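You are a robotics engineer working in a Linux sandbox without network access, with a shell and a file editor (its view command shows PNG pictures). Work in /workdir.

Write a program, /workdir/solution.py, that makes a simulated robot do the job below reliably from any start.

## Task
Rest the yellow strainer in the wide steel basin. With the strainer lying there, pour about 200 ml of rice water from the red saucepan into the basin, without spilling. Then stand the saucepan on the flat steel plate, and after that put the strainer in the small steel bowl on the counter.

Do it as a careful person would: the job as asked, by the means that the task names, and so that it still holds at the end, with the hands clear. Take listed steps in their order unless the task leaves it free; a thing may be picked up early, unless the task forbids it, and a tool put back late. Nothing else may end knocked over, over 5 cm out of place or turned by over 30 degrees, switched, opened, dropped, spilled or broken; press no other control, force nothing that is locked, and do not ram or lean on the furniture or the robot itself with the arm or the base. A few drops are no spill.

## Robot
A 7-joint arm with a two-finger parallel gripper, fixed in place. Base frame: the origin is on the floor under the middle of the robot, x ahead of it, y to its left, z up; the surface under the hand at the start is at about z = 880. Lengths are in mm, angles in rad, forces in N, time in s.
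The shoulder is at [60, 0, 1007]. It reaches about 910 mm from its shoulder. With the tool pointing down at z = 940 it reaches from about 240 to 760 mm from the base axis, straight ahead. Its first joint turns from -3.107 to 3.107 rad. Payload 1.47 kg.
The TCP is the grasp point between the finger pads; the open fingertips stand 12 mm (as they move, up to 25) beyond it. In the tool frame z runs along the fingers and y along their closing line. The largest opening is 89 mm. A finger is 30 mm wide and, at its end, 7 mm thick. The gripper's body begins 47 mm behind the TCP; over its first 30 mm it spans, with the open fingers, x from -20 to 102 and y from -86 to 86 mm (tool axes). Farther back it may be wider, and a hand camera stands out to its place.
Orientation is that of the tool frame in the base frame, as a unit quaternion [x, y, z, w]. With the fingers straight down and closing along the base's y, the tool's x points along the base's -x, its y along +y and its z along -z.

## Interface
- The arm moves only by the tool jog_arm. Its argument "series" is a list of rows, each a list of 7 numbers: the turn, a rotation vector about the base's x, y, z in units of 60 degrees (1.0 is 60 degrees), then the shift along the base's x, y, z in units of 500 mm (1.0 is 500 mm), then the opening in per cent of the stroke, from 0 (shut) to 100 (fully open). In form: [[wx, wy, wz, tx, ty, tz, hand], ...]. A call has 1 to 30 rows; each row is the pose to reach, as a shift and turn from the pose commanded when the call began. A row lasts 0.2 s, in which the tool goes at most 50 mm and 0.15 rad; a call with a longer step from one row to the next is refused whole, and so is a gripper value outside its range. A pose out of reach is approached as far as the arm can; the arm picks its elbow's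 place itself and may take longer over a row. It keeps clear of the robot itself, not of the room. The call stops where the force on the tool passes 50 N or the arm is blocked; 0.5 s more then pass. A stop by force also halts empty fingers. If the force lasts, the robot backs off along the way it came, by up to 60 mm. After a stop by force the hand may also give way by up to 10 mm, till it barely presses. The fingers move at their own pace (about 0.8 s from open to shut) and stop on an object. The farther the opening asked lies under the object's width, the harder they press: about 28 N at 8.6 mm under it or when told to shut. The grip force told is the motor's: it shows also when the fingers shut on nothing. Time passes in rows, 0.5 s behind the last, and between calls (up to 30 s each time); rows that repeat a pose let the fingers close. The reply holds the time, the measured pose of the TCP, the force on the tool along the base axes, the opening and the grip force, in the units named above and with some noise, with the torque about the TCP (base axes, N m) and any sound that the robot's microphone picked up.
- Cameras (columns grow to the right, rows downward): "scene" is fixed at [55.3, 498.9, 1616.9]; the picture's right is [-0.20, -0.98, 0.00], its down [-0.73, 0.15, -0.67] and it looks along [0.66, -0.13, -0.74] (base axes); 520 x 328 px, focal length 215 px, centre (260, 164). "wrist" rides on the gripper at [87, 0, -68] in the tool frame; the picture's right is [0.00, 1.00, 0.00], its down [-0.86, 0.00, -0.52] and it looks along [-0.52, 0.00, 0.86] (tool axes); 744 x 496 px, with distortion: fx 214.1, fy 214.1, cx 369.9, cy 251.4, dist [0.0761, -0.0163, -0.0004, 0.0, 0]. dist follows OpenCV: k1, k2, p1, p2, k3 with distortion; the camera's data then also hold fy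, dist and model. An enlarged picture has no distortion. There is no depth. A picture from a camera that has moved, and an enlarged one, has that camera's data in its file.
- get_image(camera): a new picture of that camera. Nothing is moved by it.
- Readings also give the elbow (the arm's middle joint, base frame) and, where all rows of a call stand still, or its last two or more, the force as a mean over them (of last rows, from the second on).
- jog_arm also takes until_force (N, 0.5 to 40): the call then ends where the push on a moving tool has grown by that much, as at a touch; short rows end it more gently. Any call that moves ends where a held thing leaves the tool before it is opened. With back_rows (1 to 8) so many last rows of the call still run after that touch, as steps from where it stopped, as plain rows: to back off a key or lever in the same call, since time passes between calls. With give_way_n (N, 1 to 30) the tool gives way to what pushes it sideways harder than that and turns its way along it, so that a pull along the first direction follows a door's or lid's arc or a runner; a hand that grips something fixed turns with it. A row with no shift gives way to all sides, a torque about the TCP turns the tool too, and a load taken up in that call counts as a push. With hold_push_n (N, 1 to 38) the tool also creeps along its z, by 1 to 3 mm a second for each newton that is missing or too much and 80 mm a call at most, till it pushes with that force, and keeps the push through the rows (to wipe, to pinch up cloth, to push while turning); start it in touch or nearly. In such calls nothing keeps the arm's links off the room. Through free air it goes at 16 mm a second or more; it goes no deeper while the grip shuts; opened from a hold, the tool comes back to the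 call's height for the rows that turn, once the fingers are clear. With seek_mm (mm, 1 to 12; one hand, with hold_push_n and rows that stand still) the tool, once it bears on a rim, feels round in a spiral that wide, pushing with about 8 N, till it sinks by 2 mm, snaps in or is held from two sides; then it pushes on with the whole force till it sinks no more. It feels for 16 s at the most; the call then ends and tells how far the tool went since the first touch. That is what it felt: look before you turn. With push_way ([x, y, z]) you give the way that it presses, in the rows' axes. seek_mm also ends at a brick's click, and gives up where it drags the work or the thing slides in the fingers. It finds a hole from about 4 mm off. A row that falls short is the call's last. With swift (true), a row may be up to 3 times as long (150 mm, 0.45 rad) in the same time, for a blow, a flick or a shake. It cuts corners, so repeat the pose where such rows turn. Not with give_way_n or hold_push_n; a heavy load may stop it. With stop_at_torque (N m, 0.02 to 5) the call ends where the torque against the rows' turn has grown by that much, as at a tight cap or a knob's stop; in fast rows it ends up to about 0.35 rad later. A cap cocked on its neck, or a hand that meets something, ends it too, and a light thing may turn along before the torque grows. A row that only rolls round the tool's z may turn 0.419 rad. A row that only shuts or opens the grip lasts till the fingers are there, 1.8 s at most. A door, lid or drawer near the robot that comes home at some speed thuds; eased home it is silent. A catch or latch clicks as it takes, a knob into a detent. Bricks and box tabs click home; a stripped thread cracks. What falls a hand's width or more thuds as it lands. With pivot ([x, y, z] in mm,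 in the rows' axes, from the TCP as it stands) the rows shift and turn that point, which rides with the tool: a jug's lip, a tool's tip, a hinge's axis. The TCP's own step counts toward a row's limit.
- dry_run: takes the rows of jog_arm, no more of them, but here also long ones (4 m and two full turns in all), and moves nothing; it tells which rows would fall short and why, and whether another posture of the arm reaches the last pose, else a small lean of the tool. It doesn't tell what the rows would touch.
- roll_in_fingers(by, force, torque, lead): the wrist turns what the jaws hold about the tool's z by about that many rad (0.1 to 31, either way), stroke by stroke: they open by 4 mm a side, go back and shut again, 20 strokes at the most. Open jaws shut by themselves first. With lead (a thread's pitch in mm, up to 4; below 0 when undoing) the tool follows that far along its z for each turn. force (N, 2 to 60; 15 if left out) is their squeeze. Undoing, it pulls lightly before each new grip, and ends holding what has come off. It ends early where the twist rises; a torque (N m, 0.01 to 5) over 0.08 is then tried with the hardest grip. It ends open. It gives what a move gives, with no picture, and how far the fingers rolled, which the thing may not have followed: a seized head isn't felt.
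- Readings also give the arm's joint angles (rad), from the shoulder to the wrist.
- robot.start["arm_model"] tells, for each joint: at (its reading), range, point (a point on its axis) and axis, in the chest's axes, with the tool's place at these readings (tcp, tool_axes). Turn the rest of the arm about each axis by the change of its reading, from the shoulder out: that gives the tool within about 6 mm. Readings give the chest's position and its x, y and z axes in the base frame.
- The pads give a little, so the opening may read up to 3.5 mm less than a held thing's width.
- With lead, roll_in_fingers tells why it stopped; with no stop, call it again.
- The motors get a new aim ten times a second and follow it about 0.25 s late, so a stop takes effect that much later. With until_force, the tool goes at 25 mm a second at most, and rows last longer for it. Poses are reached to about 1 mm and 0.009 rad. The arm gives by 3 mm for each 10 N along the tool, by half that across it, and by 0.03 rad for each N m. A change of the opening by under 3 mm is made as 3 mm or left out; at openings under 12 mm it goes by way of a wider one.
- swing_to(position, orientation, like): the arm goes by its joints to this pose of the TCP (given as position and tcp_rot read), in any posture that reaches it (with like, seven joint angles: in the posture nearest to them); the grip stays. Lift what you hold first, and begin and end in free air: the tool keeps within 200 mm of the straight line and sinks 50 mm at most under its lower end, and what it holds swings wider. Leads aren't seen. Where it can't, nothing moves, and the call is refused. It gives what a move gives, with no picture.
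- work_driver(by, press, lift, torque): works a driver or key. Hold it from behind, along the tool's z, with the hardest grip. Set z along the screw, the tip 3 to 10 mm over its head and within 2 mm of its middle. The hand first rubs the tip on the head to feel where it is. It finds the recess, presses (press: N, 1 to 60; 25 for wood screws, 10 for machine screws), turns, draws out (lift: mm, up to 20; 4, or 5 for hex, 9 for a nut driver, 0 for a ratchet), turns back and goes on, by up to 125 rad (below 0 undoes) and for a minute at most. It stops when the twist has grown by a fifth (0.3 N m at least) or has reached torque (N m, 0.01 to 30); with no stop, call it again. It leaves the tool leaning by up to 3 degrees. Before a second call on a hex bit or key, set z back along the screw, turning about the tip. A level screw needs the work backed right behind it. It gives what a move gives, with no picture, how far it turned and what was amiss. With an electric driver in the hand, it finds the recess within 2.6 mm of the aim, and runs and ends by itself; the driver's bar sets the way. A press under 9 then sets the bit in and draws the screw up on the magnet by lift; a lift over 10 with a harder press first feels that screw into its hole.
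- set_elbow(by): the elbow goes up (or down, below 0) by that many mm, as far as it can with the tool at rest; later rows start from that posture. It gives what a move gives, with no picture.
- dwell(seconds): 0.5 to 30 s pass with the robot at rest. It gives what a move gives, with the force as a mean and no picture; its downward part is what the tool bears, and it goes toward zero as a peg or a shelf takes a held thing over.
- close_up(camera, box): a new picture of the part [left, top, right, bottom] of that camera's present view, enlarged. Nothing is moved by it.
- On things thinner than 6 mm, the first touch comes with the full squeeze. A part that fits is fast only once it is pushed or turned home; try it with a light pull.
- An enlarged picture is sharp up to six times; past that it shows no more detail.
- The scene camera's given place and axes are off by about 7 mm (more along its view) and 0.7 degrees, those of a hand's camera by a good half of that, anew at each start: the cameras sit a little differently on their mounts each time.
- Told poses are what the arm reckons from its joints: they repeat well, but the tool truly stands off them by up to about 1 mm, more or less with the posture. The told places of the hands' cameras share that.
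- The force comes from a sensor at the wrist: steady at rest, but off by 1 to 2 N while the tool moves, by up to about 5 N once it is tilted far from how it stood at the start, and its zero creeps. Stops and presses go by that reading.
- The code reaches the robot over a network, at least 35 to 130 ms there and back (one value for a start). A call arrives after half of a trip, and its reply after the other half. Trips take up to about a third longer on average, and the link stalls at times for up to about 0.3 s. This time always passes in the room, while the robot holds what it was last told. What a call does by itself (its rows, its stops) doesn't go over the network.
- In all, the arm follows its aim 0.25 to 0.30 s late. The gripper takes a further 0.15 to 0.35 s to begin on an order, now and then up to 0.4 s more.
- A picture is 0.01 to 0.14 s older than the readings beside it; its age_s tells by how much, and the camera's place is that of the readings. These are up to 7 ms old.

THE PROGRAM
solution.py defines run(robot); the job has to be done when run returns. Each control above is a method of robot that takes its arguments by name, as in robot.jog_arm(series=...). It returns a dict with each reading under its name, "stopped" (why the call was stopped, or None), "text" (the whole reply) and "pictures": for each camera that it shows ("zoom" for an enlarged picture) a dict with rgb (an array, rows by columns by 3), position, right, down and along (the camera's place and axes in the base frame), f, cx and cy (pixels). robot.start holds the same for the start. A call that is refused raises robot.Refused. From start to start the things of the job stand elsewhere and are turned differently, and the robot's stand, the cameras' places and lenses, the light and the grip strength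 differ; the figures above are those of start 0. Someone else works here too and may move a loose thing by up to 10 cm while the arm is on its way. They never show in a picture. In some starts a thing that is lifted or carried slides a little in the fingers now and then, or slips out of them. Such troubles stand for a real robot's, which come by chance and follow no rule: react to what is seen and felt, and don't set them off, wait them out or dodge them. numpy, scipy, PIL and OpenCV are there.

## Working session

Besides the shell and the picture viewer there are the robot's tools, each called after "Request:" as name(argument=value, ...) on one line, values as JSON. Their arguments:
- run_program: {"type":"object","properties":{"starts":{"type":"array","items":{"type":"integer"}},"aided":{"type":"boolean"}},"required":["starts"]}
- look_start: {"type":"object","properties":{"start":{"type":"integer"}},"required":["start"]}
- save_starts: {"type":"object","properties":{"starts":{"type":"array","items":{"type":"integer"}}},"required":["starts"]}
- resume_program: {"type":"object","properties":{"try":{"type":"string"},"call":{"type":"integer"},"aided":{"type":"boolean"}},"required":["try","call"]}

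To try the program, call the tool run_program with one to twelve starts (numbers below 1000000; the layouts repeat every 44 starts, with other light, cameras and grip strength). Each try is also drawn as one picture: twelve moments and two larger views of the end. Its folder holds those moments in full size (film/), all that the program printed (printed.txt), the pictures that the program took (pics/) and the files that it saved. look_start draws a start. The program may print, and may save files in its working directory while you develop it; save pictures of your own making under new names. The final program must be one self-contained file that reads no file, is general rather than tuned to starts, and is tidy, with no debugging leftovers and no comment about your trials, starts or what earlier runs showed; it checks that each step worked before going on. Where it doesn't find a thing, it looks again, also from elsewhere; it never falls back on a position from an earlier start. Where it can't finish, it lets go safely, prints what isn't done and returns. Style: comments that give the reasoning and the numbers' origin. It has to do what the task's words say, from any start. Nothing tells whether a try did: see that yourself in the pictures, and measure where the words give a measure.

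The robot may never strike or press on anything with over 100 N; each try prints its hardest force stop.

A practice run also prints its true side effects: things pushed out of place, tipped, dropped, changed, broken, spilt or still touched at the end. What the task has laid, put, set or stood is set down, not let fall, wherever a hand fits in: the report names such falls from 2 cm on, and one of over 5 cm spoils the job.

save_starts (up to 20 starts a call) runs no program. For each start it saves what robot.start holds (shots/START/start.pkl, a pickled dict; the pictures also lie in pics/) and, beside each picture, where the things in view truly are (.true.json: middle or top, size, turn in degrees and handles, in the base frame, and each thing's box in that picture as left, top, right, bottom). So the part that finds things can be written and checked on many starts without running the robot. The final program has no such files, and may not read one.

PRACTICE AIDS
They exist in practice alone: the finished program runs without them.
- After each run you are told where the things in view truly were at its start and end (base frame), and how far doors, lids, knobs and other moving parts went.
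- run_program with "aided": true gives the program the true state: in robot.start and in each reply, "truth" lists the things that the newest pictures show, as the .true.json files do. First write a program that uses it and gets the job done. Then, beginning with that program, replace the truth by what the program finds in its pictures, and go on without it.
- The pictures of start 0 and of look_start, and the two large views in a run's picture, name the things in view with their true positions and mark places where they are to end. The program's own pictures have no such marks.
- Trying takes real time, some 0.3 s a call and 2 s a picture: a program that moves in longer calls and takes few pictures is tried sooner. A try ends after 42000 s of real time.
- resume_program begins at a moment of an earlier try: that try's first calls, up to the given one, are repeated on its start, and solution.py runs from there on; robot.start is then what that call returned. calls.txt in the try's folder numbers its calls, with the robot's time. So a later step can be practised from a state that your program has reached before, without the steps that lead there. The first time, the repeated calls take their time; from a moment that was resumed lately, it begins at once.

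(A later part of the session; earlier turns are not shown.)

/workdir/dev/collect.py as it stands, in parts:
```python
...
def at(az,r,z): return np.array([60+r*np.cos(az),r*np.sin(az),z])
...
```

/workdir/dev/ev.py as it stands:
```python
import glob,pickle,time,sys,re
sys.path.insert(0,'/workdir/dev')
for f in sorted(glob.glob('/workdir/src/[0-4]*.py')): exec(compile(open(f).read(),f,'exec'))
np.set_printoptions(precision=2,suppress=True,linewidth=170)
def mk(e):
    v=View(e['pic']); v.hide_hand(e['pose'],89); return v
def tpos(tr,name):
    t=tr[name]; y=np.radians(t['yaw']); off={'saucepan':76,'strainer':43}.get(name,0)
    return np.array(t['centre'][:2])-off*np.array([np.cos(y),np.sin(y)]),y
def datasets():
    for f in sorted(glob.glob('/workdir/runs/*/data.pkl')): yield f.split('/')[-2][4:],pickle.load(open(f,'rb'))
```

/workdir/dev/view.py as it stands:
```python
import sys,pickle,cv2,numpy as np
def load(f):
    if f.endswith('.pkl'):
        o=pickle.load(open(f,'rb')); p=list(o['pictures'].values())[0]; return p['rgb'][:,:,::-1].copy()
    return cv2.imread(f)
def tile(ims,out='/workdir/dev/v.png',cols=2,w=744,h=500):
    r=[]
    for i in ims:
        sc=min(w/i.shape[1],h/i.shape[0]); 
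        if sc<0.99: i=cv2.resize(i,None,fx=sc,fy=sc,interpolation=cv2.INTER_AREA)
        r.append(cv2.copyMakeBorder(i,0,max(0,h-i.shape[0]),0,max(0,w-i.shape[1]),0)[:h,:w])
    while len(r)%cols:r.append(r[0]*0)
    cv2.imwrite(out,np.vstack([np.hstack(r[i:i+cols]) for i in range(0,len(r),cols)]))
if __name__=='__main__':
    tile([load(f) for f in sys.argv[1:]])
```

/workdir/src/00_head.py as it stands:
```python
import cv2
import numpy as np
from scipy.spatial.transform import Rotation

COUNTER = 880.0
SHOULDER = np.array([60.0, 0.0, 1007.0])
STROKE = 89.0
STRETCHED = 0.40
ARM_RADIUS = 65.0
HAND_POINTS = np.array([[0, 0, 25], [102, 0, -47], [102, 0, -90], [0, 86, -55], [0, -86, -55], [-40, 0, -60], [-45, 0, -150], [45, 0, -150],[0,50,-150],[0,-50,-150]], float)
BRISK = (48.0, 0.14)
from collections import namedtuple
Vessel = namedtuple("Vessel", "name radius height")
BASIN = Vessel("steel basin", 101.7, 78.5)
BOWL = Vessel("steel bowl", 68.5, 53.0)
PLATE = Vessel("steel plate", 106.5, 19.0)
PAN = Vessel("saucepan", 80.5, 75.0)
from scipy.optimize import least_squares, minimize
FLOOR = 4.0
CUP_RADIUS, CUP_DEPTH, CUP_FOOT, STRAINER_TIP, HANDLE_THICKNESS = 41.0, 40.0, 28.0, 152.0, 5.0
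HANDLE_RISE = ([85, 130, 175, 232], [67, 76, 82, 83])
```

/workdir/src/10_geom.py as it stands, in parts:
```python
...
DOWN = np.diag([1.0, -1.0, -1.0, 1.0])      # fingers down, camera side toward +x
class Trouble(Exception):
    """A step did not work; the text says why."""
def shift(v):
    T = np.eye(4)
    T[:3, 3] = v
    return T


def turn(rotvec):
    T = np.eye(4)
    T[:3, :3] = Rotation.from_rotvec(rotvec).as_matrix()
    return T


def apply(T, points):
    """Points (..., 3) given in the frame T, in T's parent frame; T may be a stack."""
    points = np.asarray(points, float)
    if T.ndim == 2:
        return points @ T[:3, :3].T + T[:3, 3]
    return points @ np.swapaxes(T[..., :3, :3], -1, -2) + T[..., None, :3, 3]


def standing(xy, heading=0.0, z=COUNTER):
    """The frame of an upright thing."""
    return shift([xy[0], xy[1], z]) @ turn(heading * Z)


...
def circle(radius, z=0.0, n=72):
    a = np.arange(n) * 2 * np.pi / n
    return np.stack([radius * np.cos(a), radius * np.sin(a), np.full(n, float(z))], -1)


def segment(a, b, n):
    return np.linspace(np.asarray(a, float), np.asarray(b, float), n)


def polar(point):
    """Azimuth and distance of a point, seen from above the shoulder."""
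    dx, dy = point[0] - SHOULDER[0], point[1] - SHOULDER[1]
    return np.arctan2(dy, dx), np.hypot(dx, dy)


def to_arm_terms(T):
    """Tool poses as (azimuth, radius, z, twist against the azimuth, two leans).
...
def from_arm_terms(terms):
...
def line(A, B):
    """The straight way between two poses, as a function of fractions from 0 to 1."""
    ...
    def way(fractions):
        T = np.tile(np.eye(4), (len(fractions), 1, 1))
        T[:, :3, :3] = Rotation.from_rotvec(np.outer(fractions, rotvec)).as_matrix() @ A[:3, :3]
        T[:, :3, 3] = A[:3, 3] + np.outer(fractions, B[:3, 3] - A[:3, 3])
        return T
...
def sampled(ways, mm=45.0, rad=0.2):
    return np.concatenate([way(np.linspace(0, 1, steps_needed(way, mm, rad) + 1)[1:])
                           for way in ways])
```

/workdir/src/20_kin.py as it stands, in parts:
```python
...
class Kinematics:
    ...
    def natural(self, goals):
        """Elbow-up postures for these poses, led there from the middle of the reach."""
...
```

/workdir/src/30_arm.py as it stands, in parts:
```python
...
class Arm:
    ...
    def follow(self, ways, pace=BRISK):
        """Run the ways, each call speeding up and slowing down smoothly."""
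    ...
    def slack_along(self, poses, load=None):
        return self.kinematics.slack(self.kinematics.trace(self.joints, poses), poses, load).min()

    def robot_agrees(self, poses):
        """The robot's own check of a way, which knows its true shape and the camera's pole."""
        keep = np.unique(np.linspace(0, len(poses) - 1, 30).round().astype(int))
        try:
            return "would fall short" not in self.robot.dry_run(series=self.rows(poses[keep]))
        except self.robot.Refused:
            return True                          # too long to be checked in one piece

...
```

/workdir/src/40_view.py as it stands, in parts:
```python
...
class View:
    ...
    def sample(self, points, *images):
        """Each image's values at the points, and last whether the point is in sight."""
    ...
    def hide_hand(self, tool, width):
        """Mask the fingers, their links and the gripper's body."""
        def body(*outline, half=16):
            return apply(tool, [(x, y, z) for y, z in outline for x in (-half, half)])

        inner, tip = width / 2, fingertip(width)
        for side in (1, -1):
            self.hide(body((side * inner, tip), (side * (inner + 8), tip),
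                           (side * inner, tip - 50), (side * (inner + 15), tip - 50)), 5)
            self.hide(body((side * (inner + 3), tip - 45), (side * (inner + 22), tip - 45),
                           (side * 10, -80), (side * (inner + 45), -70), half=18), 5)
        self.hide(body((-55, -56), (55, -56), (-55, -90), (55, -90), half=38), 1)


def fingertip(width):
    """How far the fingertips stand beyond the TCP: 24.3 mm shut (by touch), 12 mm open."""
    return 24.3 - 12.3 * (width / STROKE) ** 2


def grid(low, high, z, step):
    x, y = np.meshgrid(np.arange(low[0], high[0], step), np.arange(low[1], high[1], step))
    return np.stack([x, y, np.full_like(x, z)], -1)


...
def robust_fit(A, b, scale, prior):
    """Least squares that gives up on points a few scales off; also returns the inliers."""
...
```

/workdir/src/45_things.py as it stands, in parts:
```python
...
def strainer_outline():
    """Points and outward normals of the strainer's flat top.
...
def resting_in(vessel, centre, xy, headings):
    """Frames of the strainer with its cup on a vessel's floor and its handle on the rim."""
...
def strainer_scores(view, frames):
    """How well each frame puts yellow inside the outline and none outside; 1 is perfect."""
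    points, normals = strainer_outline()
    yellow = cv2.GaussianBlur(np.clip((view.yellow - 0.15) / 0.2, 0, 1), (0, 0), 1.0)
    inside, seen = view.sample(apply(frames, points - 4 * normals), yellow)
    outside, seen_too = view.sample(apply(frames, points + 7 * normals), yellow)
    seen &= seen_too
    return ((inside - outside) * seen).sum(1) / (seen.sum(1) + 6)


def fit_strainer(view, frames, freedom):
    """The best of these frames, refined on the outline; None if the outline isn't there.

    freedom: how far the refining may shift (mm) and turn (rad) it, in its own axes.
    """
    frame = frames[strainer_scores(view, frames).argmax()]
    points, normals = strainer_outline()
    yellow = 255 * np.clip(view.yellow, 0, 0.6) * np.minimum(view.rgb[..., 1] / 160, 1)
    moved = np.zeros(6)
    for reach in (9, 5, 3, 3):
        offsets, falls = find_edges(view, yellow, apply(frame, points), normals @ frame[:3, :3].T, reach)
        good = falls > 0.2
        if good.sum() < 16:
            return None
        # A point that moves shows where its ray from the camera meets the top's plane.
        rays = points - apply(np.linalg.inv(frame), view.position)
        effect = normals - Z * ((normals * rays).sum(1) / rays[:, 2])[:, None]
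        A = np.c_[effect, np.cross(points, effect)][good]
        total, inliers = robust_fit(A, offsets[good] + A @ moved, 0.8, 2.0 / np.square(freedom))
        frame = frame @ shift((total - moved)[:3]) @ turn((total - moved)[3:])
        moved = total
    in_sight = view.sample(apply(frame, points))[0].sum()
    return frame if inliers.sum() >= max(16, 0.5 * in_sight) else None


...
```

View /workdir/dev/v.png

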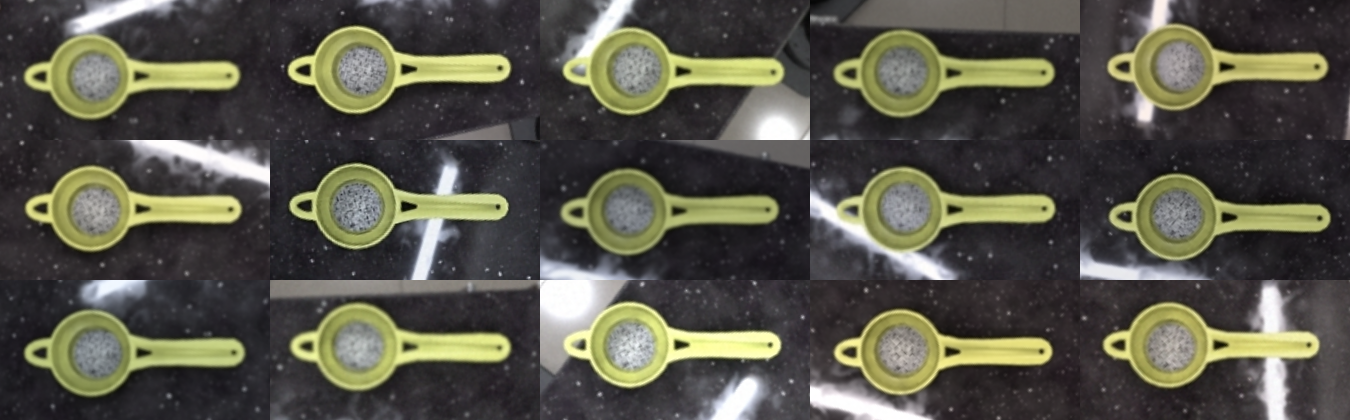

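```bash
cd /workdir; sed -i 's/(yellow > 0.25) \& (red < 0.08)/(yellow > 0.15) \& (red < 0.08)/; s/np.clip((view.yellow - 0.15) \/ 0.2, 0, 1)/np.clip((view.yellow - 0.08) \/ 0.16, 0, 1)/' src/45_things.py; python3 dev/t4.py
```

```text
start0  |1.2 r 0.1|1.2 r 0.2|1.1 r 0.1|0.9 r 0.3 H   0 2.55/0.62   0 2.56/0.66 S - - - 1,-0 z921 1.3
start10 |0.7 r-0.1|0.7 r-0.1|0.4 r 0.0|0.9 r-0.2 H   0 2.88/1.12   0 2.88/1.17 S 1,0 - - 0,0 z921 1.1
start5  |0.8 r 0.3|0.2 r-0.0|0.4 r-0.0|0.3 r-0.1 H   0 2.99/1.14   0 2.99/1.35 S 1,0 - - 1,0 z921 1.1
start1  |0.4 r 0.0|0.5 r 0.5|0.4 r 0.2|0.7 r 0.2 H   0 1.76/0.88   0 1.73/0.91 S - 3,-2 - 3,-1 0,-0 z921 1.3
start11 |0.9 r-0.1|1.3 r 0.0|0.8 r-0.1|1.0 r 0.0 H   0 2.74/0.97   0 2.80/0.90 S 2,-0 4,-3 - - 1,-0 z921 1.4
start12 |0.8 r 0.1|1.0 r 0.4|1.1 r 0.0|1.3 r 0.3 H   0 2.95/0.55   0 2.96/0.49 S 4,1 1,-0 - 3,1 1,-0 z921 1.5
start2  |0.7 r-0.7|1.4 r-0.8|1.0 r-0.4|1.7 r-0.6 H   0 2.64/0.74   0 2.62/0.79 S 2,1 1,1 1,0 1,0 1,1 z920 1.5
start23 |2.4 r-0.2|2.6 r 0.1|1.8 r 0.0|1.8 r 0.2 H   0 2.25/1.16   0 2.30/1.26 S 3,-2 - 2,-0 - 1,-0 z921 1.5
start27 |1.0 r-0.1|1.1 r 0.1|1.6 r 0.0|1.0 r 0.1 H   0 2.83/1.07   0 2.90/1.01 S 1,-1 - 1,-0 2,-1 1,0 z920 1.6
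start3  |0.4 r-0.2|0.4 r-0.3|0.7 r-0.1|0.5 r-0.2 H   0 2.94/1.27   0 2.94/1.28 S 1,0 1,1 - - 1,1 z920 1.2
start4  |2.1 r-0.3|1.1 r 0.3|1.3 r-0.2|1.4 r 0.0 H   1 2.02/0.62   1 2.04/0.60 S - 3,0 0,0 3,1 1,0 z921 1.6Traceback (most recent call last):
  File "/workdir/dev/t4.py", line 21, in <module>
    print(s,f'z{F[2,3]:.0f} {time.time()-t:.1f}')
                ~^^^^^
TypeError: 'NoneType' object is not subscriptable
```

```bash
cd /workdir; cat > dev/t5.py <<'E'
exec(open('/workdir/dev/ev.py').read())
from view import tile
ims=[]
for name,d in datasets():
  if name in('start0','start6'):
    for k in ['survey1','survey2','strainer']:
        v=mk(d[k]); plane=grid((-150,-800),(1000,1000),920,3.0)
        R,G,B,ye,re_,seen=v.sample(plane,*[np.ascontiguousarray(v.rgb[...,i]) for i in range(3)],v.yellow,v.red)
        im=np.dstack([B,G,R]).astype(np.uint8); im[(ye>0.15)&(re_<0.08)&seen]=(255,0,255); im[~seen]//=3
        ims.append(np.ascontiguousarray(np.rot90(im)))
tile(ims,cols=3,w=450,h=290)
E
python3 dev/t5.py
```

```text
(no output)
```

View /workdir/dev/v.png

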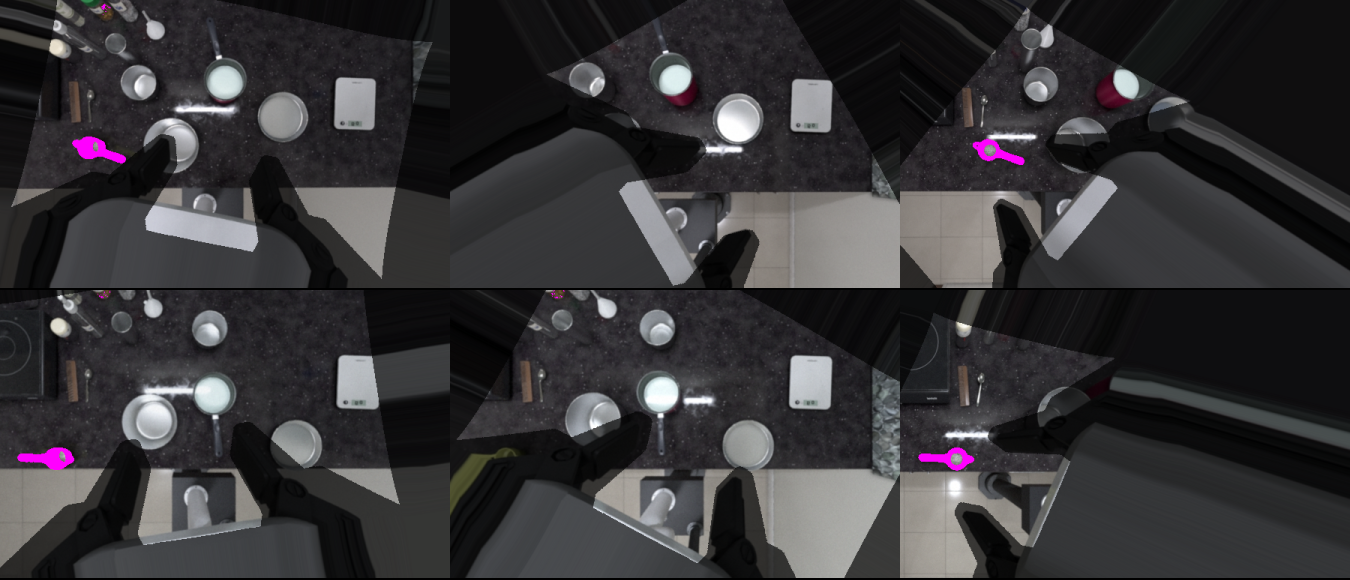

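```bash
cd /workdir; python3 - <<'E'
import re
p='src/45_things.py'; s=open(p).read()
s=s.replace("""    yellow = 255 * np.clip(view.yellow, 0, 0.6) * np.minimum(view.rgb[..., 1] / 160, 1)
    moved = np.zeros(6)
""","""    yellow = np.maximum(view.yellow, 0) * (view.rgb[..., 1] + 40)    # linear, so blur shifts no edge
    freedom, moved = np.r_[freedom, 0.5], np.zeros(7)                # the last: glare widens it
""")
s=s.replace("A = np.c_[effect, np.cross(points, effect)][good]","A = np.c_[effect, np.cross(points, effect), np.ones(len(points))][good]")
s=s.replace("""total, inliers = robust_fit(A, offsets[good] + A @ moved, 0.8, 2.0 / np.square(freedom))
        frame = frame @ shift((total - moved)[:3]) @ turn((total - moved)[3:])
        moved = total""","""total, inliers = robust_fit(A, offsets[good] + A[:, :6] @ moved[:6], 0.9, 2.0 / freedom ** 2)
        frame = frame @ shift((total - moved)[:3]) @ turn((total - moved)[3:6])
        moved = total""")
open(p,'w').write(s)
p='src/40_view.py'; s=open(p).read()
s=s.replace("body((-55, -56), (55, -56), (-55, -90), (55, -90), half=38), 1)","body((-55, -49), (55, -49), (-55, -90), (55, -90), half=38), 1)")
open(p,'w').write(s)
E
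python3 dev/t4.py | sed 's/|.* H/ H/'
```

```text
start0   H   0 2.55/0.62   0 2.56/0.66 S 1,-0 2,-1 - 2,-0 z920 1.6
start10  H   0 2.88/1.12   0 2.88/1.17 S 1,0 - - 1,0 z920 1.4
start5   H   0 2.99/1.14   0 2.99/1.35 S 0,0 - - 1,0 z920 1.4
start1   H   0 1.76/0.88   0 1.73/0.91 S - 3,-1 1,-0 2,-2 0,-0 z921 1.8
start11  H   0 2.74/0.97   0 2.80/0.90 S 2,-0 3,-1 - - 1,-0 z920 1.7
start12  H   0 2.95/0.55   0 2.96/0.49 S 3,1 1,-0 1,0 1,0 1,-0 z920 2.0
start2   H   0 2.64/0.74   0 2.62/0.79 S 1,0 1,1 1,0 1,0 0,1 z920 2.0
start23  H   0 2.25/1.16   0 2.30/1.26 S 2,-1 1,-0 1,-0 3,-2 1,-0 z920 1.8
start27  H   0 2.83/1.07   0 2.90/1.01 S 1,-1 1,-0 1,-0 1,-1 1,-0 z920 1.7
start3   H   0 2.94/1.27   0 2.94/1.28 S 1,1 0,1 - - 1,1 z920 1.2
start4   H   1 2.02/0.62   1 2.04/0.60 S 2,-1 2,-0 1,0 2,1 1,-0 z920 1.8
start6   H   0 2.95/1.29   0 2.97/1.30 S 1,1 2,1 - - 0,1 z920 1.4
start7   H   1 2.79/1.19   1 2.84/1.26 S 1,-0 2,0 - - 3,-0 z920 1.5
start8   H   0 3.00/1.10   0 3.00/0.93 S 2,-1 2,-0 2,-1 2,-1 2,-0 z920 1.8
start9   H   0 2.95/0.74   0 2.97/0.85 S 1,1 1,-0 0,0 3,0 1,0 z920 1.8
```

```bash
cd /workdir
ls runs/009_start17 runs/009_start17/pics runs/011_start17 runs/011_start17/pics; cat dev/pour1.py; python3 - <<'E'
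import json,glob
t=json.load(open(glob.glob('/workdir/shots/0/pics/*scene*.true.json')[0]))
for o in (t if isinstance(t,list) else t.get('things',t)): print({k:o[k] for k in o if k in('name','centre','top','size','yaw')})
E
```

```text
runs/009_start17:
calls.txt
film
film.png
log.pkl
p0.pkl
pics
printed.txt
s0.pkl
s1.pkl
s2.pkl
s3.pkl
solution.py

runs/009_start17/pics:
000_scene.json
000_scene.png
000_wrist.json
000_wrist.png
013_wrist.json
013_wrist.png
019_wrist.json
019_wrist.png
021_wrist.json
021_wrist.png
023_wrist.json
023_wrist.png
036_wrist.json
036_wrist.png

runs/011_start17:
calls.txt
film
film.png
log.pkl
printed.txt
solution.py
def lipz(th,dl,margin=8):
    # lowest lip height clearing basin rim and strainer cup
    al=np.linspace(0,2*np.pi,90); P=[np.c_[99.5*np.cos(al),99.5*np.sin(al),959+0*al],np.c_[41*np.cos(al),41*np.sin(al),946+0*al]]
    P=np.vstack(P); c,s=np.cos(th),np.sin(th)
    for z in np.arange(1070,950,-1.):
        d=P[:,0]-dl; h=P[:,2]-z
        x=d*c-h*s+80; zz=d*s+h*c+75
        r=np.hypot(x,P[:,1])-np.interp(zz,[0,68,75],[71,75,80.5]); e=np.maximum(-zz,zz-75)
        sd=np.where((r>0)&(e>0),np.hypot(r,e),np.maximum(r,e))
        if sd.min()<margin: return z+1
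def run(robot):
    a=Arm(robot); a.hand=0
    b=np.array([387,-223,0.]); yaw=np.radians(10); u=dirv(yaw); n=dirv(yaw+np.pi/2)
    R0=a.R; lip=R0.T@(b+1065*Z-a.p)
    def at(th):
        R=rv(u,np.radians(th))@R0; return b-DL*n+(lipz(np.radians(th),DL)+UP)*Z-R@lip,R
    print([lipz(np.radians(t),DL) for t in (0,10,20,30,40,50)])
    a.go(*at(0),v=10); a.path([at(x) for x in np.linspace(0,24,13)[1:]]); a.dwell(1,'24')
    a.path([at(x) for x in np.linspace(24,43,int(19/RATE/0.2)+1)[1:]]); a.show('43'); a.snap('p0'); a.dwell(WAIT,'43'); a.snap('p1')
    a.path([at(x) for x in np.linspace(43,24,8)[1:]]); a.dwell(2,'24')
    a.path([at(x) for x in np.linspace(24,0,8)[1:]]);  a.dwell(1,'0')
    a.go(a.p+100*n+60*Z,v=15); o=a.snap('sc',cam='scene',box=[270,30,400,112]); print([t for t in o['truth'] if t['name'] in('strainer','steel basin')])
{'name': 'strainer', 'centre': [392.0, -404.0, 900.0], 'size': [218.0, 82.0, 40.0], 'yaw': 110.0}
{'name': 'steel basin', 'centre': [420.0, -96.0, 919.0], 'size': [199.0, 199.0, 79.0], 'yaw': 165.0}
{'name': 'saucepan', 'centre': [742.0, 85.0, 922.0], 'size': [313.0, 161.0, 84.0], 'yaw': -15.0}
{'name': 'steel plate', 'centre': [533.0, 353.0, 890.0], 'size': [208.0, 208.0, 19.0], 'yaw': 82.0}
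{'name': 'steel bowl', 'centre': [664.0, -235.0, 906.0], 'size': [132.0, 132.0, 53.0], 'yaw': -175.0}ls: cannot access 'runs/011_start17/pics': No such file or directory
```

```bash
cd /workdir; python3 dev/view.py runs/009_start17/pics/0{19,21,23,36}_wrist.png; python3 - <<'E'
import json,glob
t=json.load(open(glob.glob('/workdir/shots/0/pics/*scene*.true.json')[0]))
print(type(t), t.keys() if isinstance(t,dict) else len(t))
import pickle; s=pickle.load(open('/workdir/shots/0/start.pkl','rb')); print(s.keys())
E
```

```text
<class 'dict'> dict_keys(['time_s', 'things'])
dict_keys(['stopped', 'text', 'clock', 'position', 'tcp_rot', 'ft_force', 'moment', 'grip_width', 'grasp_force', 'joint angles', 'elbow', 'chest position', 'chest axes', 'pictures', 'arm_model'])
```

View /workdir/dev/v.png

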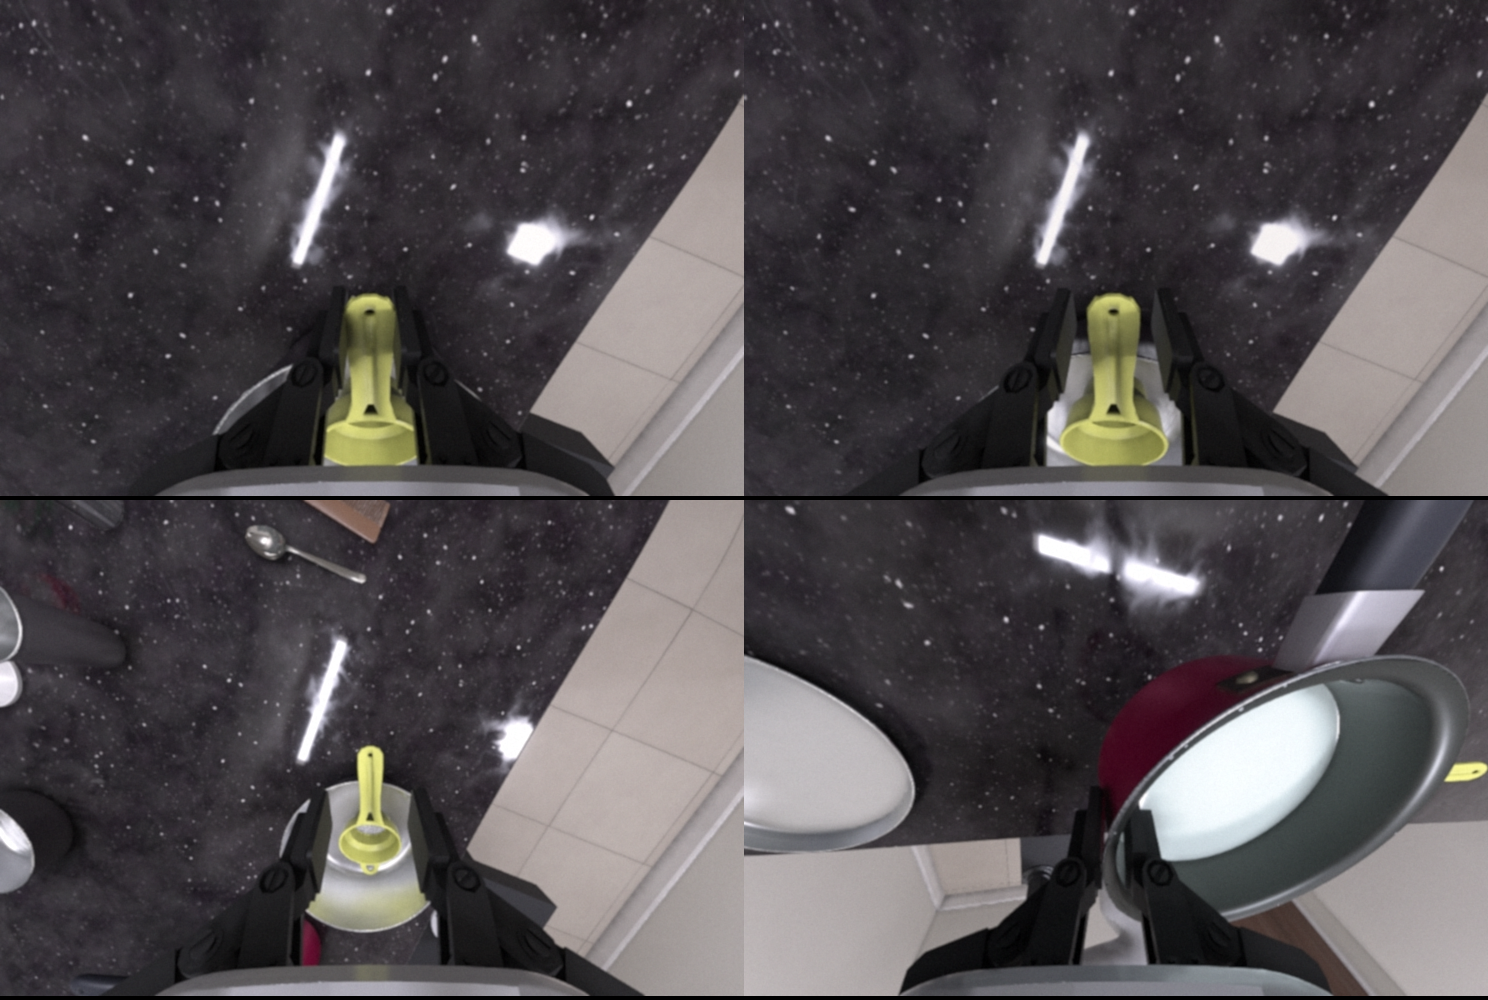

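```bash
cd /workdir; sed -n 1,60p dev/lib0.py | head -70; head -c 900 runs/009_start17/printed.txt; python3 - <<'E'
import json,glob
t=json.load(open(glob.glob('/workdir/shots/0/pics/*scene*.true.json')[0]))
print(t['things'][0])
import pickle
d=pickle.load(open('/workdir/runs/013_start1/data.pkl','rb')); print(list(d['scene']['truth']))
E
```

```text
import numpy as np,pickle
from scipy.spatial.transform import Rotation as Rot
def rot(a,t):
    K=np.array([[0,-a[2],a[1]],[a[2],0,-a[0]],[-a[1],a[0],0]]);return np.eye(3)+np.sin(t)*K+(1-np.cos(t))*K@K
class Kin:
    def __init__(s,st):
        m=st['arm_model']; s.at=np.array(m['at']); s.lim=np.array(m['range'])
        C=np.array(st['chest axes']).T; c=np.array(st['chest position'])
        s.pt=np.array(m['point'])@C.T+c; s.ax=np.array(m['axis'])@C.T; s.ax/=np.linalg.norm(s.ax,axis=1)[:,None]
        s.tcp=C@np.array(m['tcp'])+c; s.R0=Rot.from_matrix(C@np.array(m['tool_axes']).T).as_matrix()
    def fk(s,q):
        R=np.eye(3);t=np.zeros(3);P=[];A=[]
        for i in range(7):
            P.append(R@s.pt[i]+t);A.append(R@s.ax[i])
            Ri=rot(s.ax[i],q[i]-s.at[i]); t=t+R@(s.pt[i]-Ri@s.pt[i]); R=R@Ri
        return R@s.tcp+t,R@s.R0,np.array(P),np.array(A)
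    def step(s,q,p,R,L=300.,it=20):
        q=np.array(q,float)
        for _ in range(it):
            pp,RR,P,A=s.fk(q)
            e=np.r_[(p-pp)/L,Rot.from_matrix(R@RR.T).as_rotvec()]
            if np.linalg.norm(e)<1e-4:break
            J=np.vstack([np.cross(A,pp-P).T/L,A.T])
            q+=J.T@np.linalg.solve(J@J.T+1e-4*np.eye(6),e)
        return q
import numpy as np, pickle, time, cv2
from scipy.spatial.transform import Rotation as Rot
def Rz(a): return Rot.from_rotvec([0,0,a]).as_matrix()
DOWN=np.diag([1.,-1.,-1.])
def tool(yaw,tilt=0.):
    # yaw: heading of +x tool; tilt>0: fingers lean toward heading
    return Rz(yaw)@Rot.from_rotvec([0,-tilt,0]).as_matrix()@DOWN
LOG=[]
Z=np.array([0,0,1.])
def rv(a,t): return Rot.from_rotvec(np.array(a)*t).as_matrix()
def dirv(y): return np.array([np.cos(y),np.sin(y),0])
class Arm:
    def __init__(s,robot):
        s.r=robot; s.k=Kin(robot.start) if 'arm_model' in robot.start else Kin(pickle.load(open('/workdir/shots/0/start.pkl','rb'))); s.last=robot.start; s.hand=100.; s.n=0
        s.p=np.array(s.last['position']); s.R=Rot.from_quat(s.last['tcp_rot']).as_matrix()
    def meas(s):
        return np.array(s.last['position']),Rot.from_quat(s.last['tcp_rot']).as_matrix()
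    def rows(s,poses):
        return [list(map(float,np.r_[Rot.from_matrix(R@s.R.T).as_rotvec()/(np.pi/3),(p-s.p)/500,s.hand])) for p,R in poses]
    def path(s,poses,**kw):
        for i in range(0,len(poses),30):
            ch=poses[i:i+30]
            q0=s.last['joint angles']; s.last=s.r.jog_arm(series=s.rows(ch),**kw)
            LOG.append((q0,(s.p,s.R),ch,s.last['joint angles'],s.last['text'])); pickle.dump(LOG,open('log.pkl','wb'))
            if s.last['stopped'] or 'out of reach' in s.last['text']:
                print('STOP',(s.last['stopped'] or '')[:40],[l for l in s.last['text'].split('\n') if 'out of' in l],s.last['joint angles']); s.p,s.R=s.meas(); return s.last
            s.p,s.R=np.array(ch[-1][0],float),ch[-1][1]
        return s.last
    def go(s,p,R=None,v=40,w=0.12,**kw):
        R=s.R if R is None else R; p=np.array(p,float)
        rv=Rot.from_matrix(R@s.R.T).as_rotvec()
        n=max(1,int(np.ceil(max(np.linalg.norm(p-s.p)/v,np.linalg.norm(rv)/w))))
        return s.path([(s.p+(p-s.p)*k/n,Rot.from_rotvec(rv*k/n).as_matrix()@s.R) for k in range(1,n+1)],**kw)
    def swing(s,p,R):
        az=np.arctan2(p[1],p[0]-60); hd=np.arctan2(R[0,1],-R[1,1])
swing [ 0.12 -0.65  0.02  2.13 -0.06  1.17  0.15] [0.131, -0.649, 0.019, 2.128, -0.068, 1.169, 0.162] None 3.7 [439.9, 45.1, 1199.7]
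[-0.11, -0.237, -0.407, 1.799, -0.093, 1.363, -0.005]
STOP  ['out of reach, approached as far as the arm can: row 11 (row 11: the arm is stretched; short by 36.0 mm and 0.07 rad)'] [-1.019, 0.934, -0.56, 0.419, 0.466, 1.824, -0.113]
[-1.019, 0.934, -0.56, 0.419, 0.466, 1.824, -0.113]
at clock=12.2 posit=[324.0, -630.6, 927.1] tcp_r=[0.845, -0.535, 0.009, 0.003] mean =[-0.39, -0.03, 0.06] momen=[0.0, -0.06, 0.01] grip_=48.9 grasp=0.0 stopp=None []
grip clock=15.2 posit=[324.0, -630.6, 927.0] tcp_r=[0.845, -0.535, 0.009, 0.003] mean =[-0.44, -0.04, 0.06] momen=[0.0, -0.07, 0.01] grip_=25.1 grasp=26.8 stopp=None []
STOP  ['out of reach, approached as far as the arm can: row 5 (row 5: the arm is stretched; short by 10.0 mm and 0.0 rad)'] [-1.059, 1.002, -0.492,{'name': 'strainer', 'centre': [392.0, -404.0, 900.0], 'size': [218.0, 82.0, 40.0], 'yaw': 110.0, 'tilt': 0, 'foot_top_z': [880.0, 920.0], 'handles': [[371.0, -345.0, 918.0]], 'box': [444, 172, 479, 198]}
['strainer', 'steel basin', 'saucepan', 'steel plate', 'steel bowl']
```

```bash
cd /workdir; cat > src/50_room.py <<'E'
# ---------------------------------------------------------------- bodies and free room

def hand_body(width):
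    """Points on the fingers, their links, the gripper's body and the camera."""
    tip, half = fingertip(width), width / 2
    points = [segment([x, -18, -47], [x, 18, -47], 3) for x in (-20, 20, 60, 102)]
    for side in (1, -1):
        for x in (-15, 15):
            points.append(segment([x, side * (half + 7), tip], [x, side * (half + 20), -25], 4))
            points.append(segment([x, side * (half + 20), -25], [x, side * (half + 42), -50], 3))
        points.append(segment([-40, side * 50, -60], [-45, side * 50, -150], 3))
        points.append(segment([40, side * 50, -60], [100, side * 25, -90], 3))
    return np.concatenate(points)


def pan_body():
    """Points on the pan's outside, at most 12 mm apart."""
    points = [circle(np.interp(z, *PAN_OUTSIDE), z, 44) for z in np.linspace(0, PAN.height, 8)]
    points += [circle(radius, 0, 36) for radius in (12, 24, 36, 48, 60)]
    radii = np.linspace(PAN.radius, HANDLE_RISE[0][-1], 15)
    for y, drop in ((-11, 0), (11, 0), (0, 14)):
        points.append(np.c_[radii, np.full(15, y), np.interp(radii, *HANDLE_RISE) - drop])
    return np.concatenate(points)


def strainer_body():
    return np.concatenate([strainer_outline()[0], circle(CUP_FOOT, -CUP_DEPTH, 16)])


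BODIES = {STRAINER: strainer_body(), PAN: pan_body(),
          **{vessel: circle(vessel.radius - 2, vessel.height, 120) for vessel in (BASIN, BOWL, PLATE)}}


def disc(radius):
    n = 2 * int(radius / MAP_CELL) + 1
    return cv2.getStructuringElement(cv2.MORPH_ELLIPSE, (n, n))


def map_cells(points):
    """Row and column on the room's maps for each point."""
    last = np.ceil(np.subtract(MAP_HIGH, MAP_LOW) / MAP_CELL) - 1
    cells = np.clip(np.rint((points[..., :2] - MAP_LOW) / MAP_CELL), 0, last).astype(int)
    return cells[..., 1], cells[..., 0]


def clutter_map(views, frames):
    """Near 1 where something stands that is neither bare counter nor a thing of the job.

    A spot is bare if any view shows the counter's dark grey there; lamp glints and the
    shadows of things move from view to view, so they drop out.
    """
    plane = grid(MAP_LOW, MAP_HIGH, COUNTER, MAP_CELL)
    samples = [view.sample(plane, cv2.medianBlur(view.light, 5), cv2.medianBlur(view.red, 5))
               for view in views]
    usual = np.percentile(np.concatenate([light[seen] for light, _, seen in samples]), 35)
    bare = np.any([seen & (np.abs(light - usual) < 0.4) & (np.abs(red) < 0.08)
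                   for light, red, seen in samples], 0)
    own = np.zeros(bare.shape, np.uint8)
    for thing, frame in frames.items():
        rows, columns = map_cells(apply(frame, BODIES[thing]))
        cv2.fillConvexPoly(own, cv2.convexHull(np.c_[columns, rows].astype(np.int32)), 1)
    other = (~bare & ~cv2.dilate(own, disc(30)).astype(bool)).astype(np.uint8)
    other = cv2.dilate(cv2.morphologyEx(other, cv2.MORPH_OPEN, disc(8)), disc(24))
    return cv2.GaussianBlur(other.astype(np.float32), (0, 0), 4)


class Room:
    """How high the job's things stand, seen from above, with 8 mm round them and 4 above."""

    def __init__(self, frames, clutter):
        tops = np.full(clutter.shape, COUNTER - 10, np.float32)
        for thing, frame in frames.items():
            points = apply(frame, BODIES[thing])
            np.maximum.at(tops, map_cells(points), points[:, 2] + 4)
        self.tops = cv2.dilate(tops, disc(8))
        self.wide = cv2.dilate(tops, disc(32))
        self.clutter = clutter

    def overlap(self, points):
        """How far each set of points has to rise to be clear; below 0 if it is clear."""
        return (self.tops[map_cells(points)] - points[..., 2]).max(-1)

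    def crowding(self, points):
        """0 for points with room to spare, up to 3 for a near miss over unknown things."""
        cells, z = map_cells(points), points[..., 2]
        near = np.clip((self.wide[cells] + 10 - z) / 20, 0, 1) * (self.wide[cells] > COUNTER)
        # Unknown things are mostly under TRAVEL; bottles by the wall are 150 mm higher.
        low = np.interp(z, [TRAVEL - 20, TRAVEL, TRAVEL + 150], [1, 0.5, 0])
        return near.max(-1) + 2 * (self.clutter[cells] * low).max(-1)
E
cat > src/60_plan.py <<'E'
# ---------------------------------------------------------------- grasps and stations

def strainer_grasps():
    """Tool poses in the strainer's frame, with their costs: a pinch across the handle.

    130 mm from the cup the handle's sides are parallel, and the fingers stay outside
    the basin. Leaning with the camera up reaches farther.
    """
    return [(shift([130, 0, -2.5]) @ turn(flip * Z) @ DOWN @ turn(lean * Y) @ shift(-9.5 * Z), abs(lean))
            for flip in (0, np.pi) for lean in np.radians([0, 20, 35])]


def pan_grasps():
    """Tool poses in the pan's frame, with their costs: a pinch on the wall beside the handle.

    The pads take next to no twist, so on the handle the full pan would swing down. On the
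    wall it hangs by PAN_HANG, which the tool's lean makes up for. The pan pours away from
    the hand, so the hand stays on the handle's half or near it.
    """
    return [(turn(side * where * Z) @ shift(PAN_PINCH) @ turn(PAN_HANG * Y) @ turn(flip * Z) @ DOWN
             @ turn(lean * Y), 2 * lean + 0.4 * abs(where - np.pi / 2))
            for side in (1, -1) for where in np.radians([60, 90, 115])
            for flip in (np.pi / 2, -np.pi / 2) for lean in np.radians([0, 20, 35])]


def pick_station(frame, grasp):
    """One choice of tool poses: 60 mm back along the fingers, then the grasp."""
    tool = frame @ grasp
    return np.array([[tool @ shift(-60 * Z), tool]])


def set_down_station(frames, hover):
    """For each resting frame: that many mm above it, then the frame itself."""
    return np.stack([shift(hover * Z) @ frames, frames], 1)


def strainer_station(vessel, centre):
    """The strainer in a vessel, for every heading; its loop has to fit inside the wall."""
    directions = circle(1.0, n=24)[:, :2]
    aside = max(0, LOOP_TIP + 12 - vessel.radius)
    frames = resting_in(vessel, centre, centre + aside * directions, np.arange(24) * np.pi / 12)
    return set_down_station(frames, vessel.height + 15)


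def plate_station(centre):
    """The pan on the plate, for every heading; off the middle only to be within reach."""
    inward = (SHOULDER[:2] - centre) / polar(centre)[1]
    frames = np.array([standing(centre + off * inward, heading, COUNTER + FLOOR)
                       for off in (0, 15) for heading in np.arange(24) * np.pi / 12])
    return set_down_station(frames, PLATE.height + 12), np.repeat([0, 1.0], 24)


def pouring_frames(lip, heading, side, tilts, heights):
    """Pan frames tilted about the lip, which points along heading; side is the lip's bearing on the pan."""
    T = np.tile(np.eye(4), (len(tilts), 1, 1))
    T[:, :3, :3] = Rotation.from_euler("ZY", np.c_[np.full(len(tilts), heading), tilts]).as_matrix()
    T[:, :2, 3], T[:, 2, 3] = lip, heights
    return T @ shift([-PAN.radius, 0, -PAN.height]) @ turn(-side * Z)


def pour_station(centre, grasp, tilts, room):
    """The pan at these tilts, lip over the basin and as low as it goes, for every heading.

    Water splashes out of the basin when it falls from more than some 60 mm over the rim.
    """
    side = np.arctan2(-grasp[1, 3], -grasp[0, 3])
    inward = (SHOULDER[:2] - centre) / polar(centre)[1]
    choices, costs = [], []
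    for off in (0, 25):
        for heading in np.arange(24) * np.pi / 12:
            frames = pouring_frames(centre + off * inward, heading, side, tilts, 0.0)
            heights = room.overlap(apply(frames, BODIES[PAN])) + 1
            frames[:, 2, 3] += heights
            choices.append(frames)
            costs.append(off / 25 + max(0, heights[-2] - COUNTER - BASIN.height - 45) / 5)
    return np.array(choices), np.array(costs)


class Planner:
    """Rates stations, and takes the arm to the best one by a way that is clear."""

    def __init__(self, arm):
        self.arm = arm
        self.kinematics = arm.kinematics

    def rate(self, tools, body, room):
        """A cost for each choice of tool poses (choices, poses, 4, 4); infinite if it won't do."""
        points = apply(tools, body)
        costs = np.where(room.overlap(points).max(1) < 0, room.crowding(points).max(1), np.inf)
        clear = np.isfinite(costs)
        if clear.any():
            goals = tools[clear].reshape(-1, 4, 4)
            q = self.kinematics.natural(goals)
            slack = self.kinematics.slack(q, goals, body[::3]).reshape(clear.sum(), -1).min(1)
            twist = np.abs(q[:, 6]).reshape(clear.sum(), -1).max(1)
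            strain = 0.15 * twist + 15 * np.maximum(0, 0.6 - slack) ** 2
            costs[clear] += np.where(slack > LEAST_SLACK, strain, np.inf)
        return costs

    def raised(self, pose, body):
        """The pose lifted to travelling height, and drawn in if that is needed to reach it."""
        terms = np.tile(to_arm_terms(pose), (7, 1))
        terms[:, 2] += max(0, TRAVEL - apply(pose, body)[:, 2].min())
        terms[:, 1] -= 25 * np.arange(7)
        poses = from_arm_terms(terms)
        slack = self.kinematics.slack(self.kinematics.natural(poses), poses, body[::3])
        return poses[np.minimum(slack, 0.3).argmax()]

    def routes(self, goal, body):
        """Lists of ways to the goal: up, round the robot, down; directly or by a middle radius."""
        begin = self.arm.pose
        first, last = self.raised(begin, body), self.raised(goal, body)
        stops = [[]]
        for radius in (450, 380, 530):
            terms = to_arm_terms(np.array([first, last]))
            terms[:, 1] = radius
            stops.append(list(from_arm_terms(terms)))
        for between in stops:
            high = [first, *between, last]
            legs = [(line, begin, first), *((arc, A, B) for A, B in zip(high, high[1:])), (line, last, goal)]
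            yield [way(A, B) for way, A, B in legs if not np.allclose(A, B, atol=0.01)] or [line(begin, goal)]

    def go(self, tools, costs, body, room, pace=BRISK):
        """Go to the first pose of the cheapest choice that can be followed; returns that choice."""
        for i in np.argsort(costs)[:10]:
            if not np.isfinite(costs[i]):
                break
            onward = [line(A, B) for A, B in zip(tools[i], tools[i, 1:])]
            rated = []
            for ways in self.routes(tools[i, 0], body):
                poses = sampled(ways, 15, 0.06)
                points = apply(poses, body)
                # Leaving a station, the hand may begin inside the margins, but not go deeper.
                if room.overlap(points).max() <= max(0, room.overlap(apply(self.arm.pose, body))):
                    rated.append((room.crowding(points).sum() + 0.1 * len(poses), ways))
            for _, ways in sorted(rated, key=lambda route: route[0]):
                poses = sampled(ways + onward)
                if self.arm.slack_along(poses, body[::3]) > LEAST_SLACK and self.arm.robot_agrees(poses):
                    self.arm.follow(ways, pace)
                    return i
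        raise Trouble("there is no clear way within reach")
E
python3 - <<'E'
p='/workdir/src/00_head.py'; s=open(p).read()
s+='''STRAINER = Vessel("strainer", 41.0, 40.0)
LOOP_TIP = 66.0
PAN_OUTSIDE = ([0, 68, 75], [71, 75, 80.5])
PAN_PINCH = [76.0, 0.0, 61.0]
PAN_HANG = np.radians(11)
MAP_LOW, MAP_HIGH, MAP_CELL = (-200, -900), (1100, 1000), 4.0
TRAVEL = 1010.0
LEAST_SLACK = 0.05
GENTLE = (28.0, 0.09)
'''
open(p,'w').write(s)
E
cat > dev/t6.py <<'E'
exec(open('/workdir/dev/ev.py').read())
from view import tile
ims=[]
for name,d in datasets():
    vs=[mk(d[k]) for k in d if k.startswith('survey')]; tr=d['scene']['truth']
    fr={V:standing(*tpos(tr,V.name),COUNTER+(40 if V is STRAINER else 0)) for V in BODIES}
    c=clutter_map(vs,fr); plane=grid(MAP_LOW,MAP_HIGH,COUNTER,MAP_CELL)
    acc=0;n=0
    for v in vs:
        R,G,B,seen=v.sample(plane,*[np.ascontiguousarray(v.rgb[...,i]) for i in range(3)]); acc=acc+np.dstack([B,G,R])*seen[...,None]; n=n+seen
    im=acc/np.maximum(n,1)[...,None]; im[...,2]+=c*110
    ims.append(np.ascontiguousarray(np.rot90(np.clip(im,0,255).astype(np.uint8))))
tile(ims[3:12],cols=3,w=475,h=325)
E
sed -i 's/\[0-4\]\*/[0-7]*/' dev/ev.py; python3 dev/t6.py
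```

```text
(no output)
```

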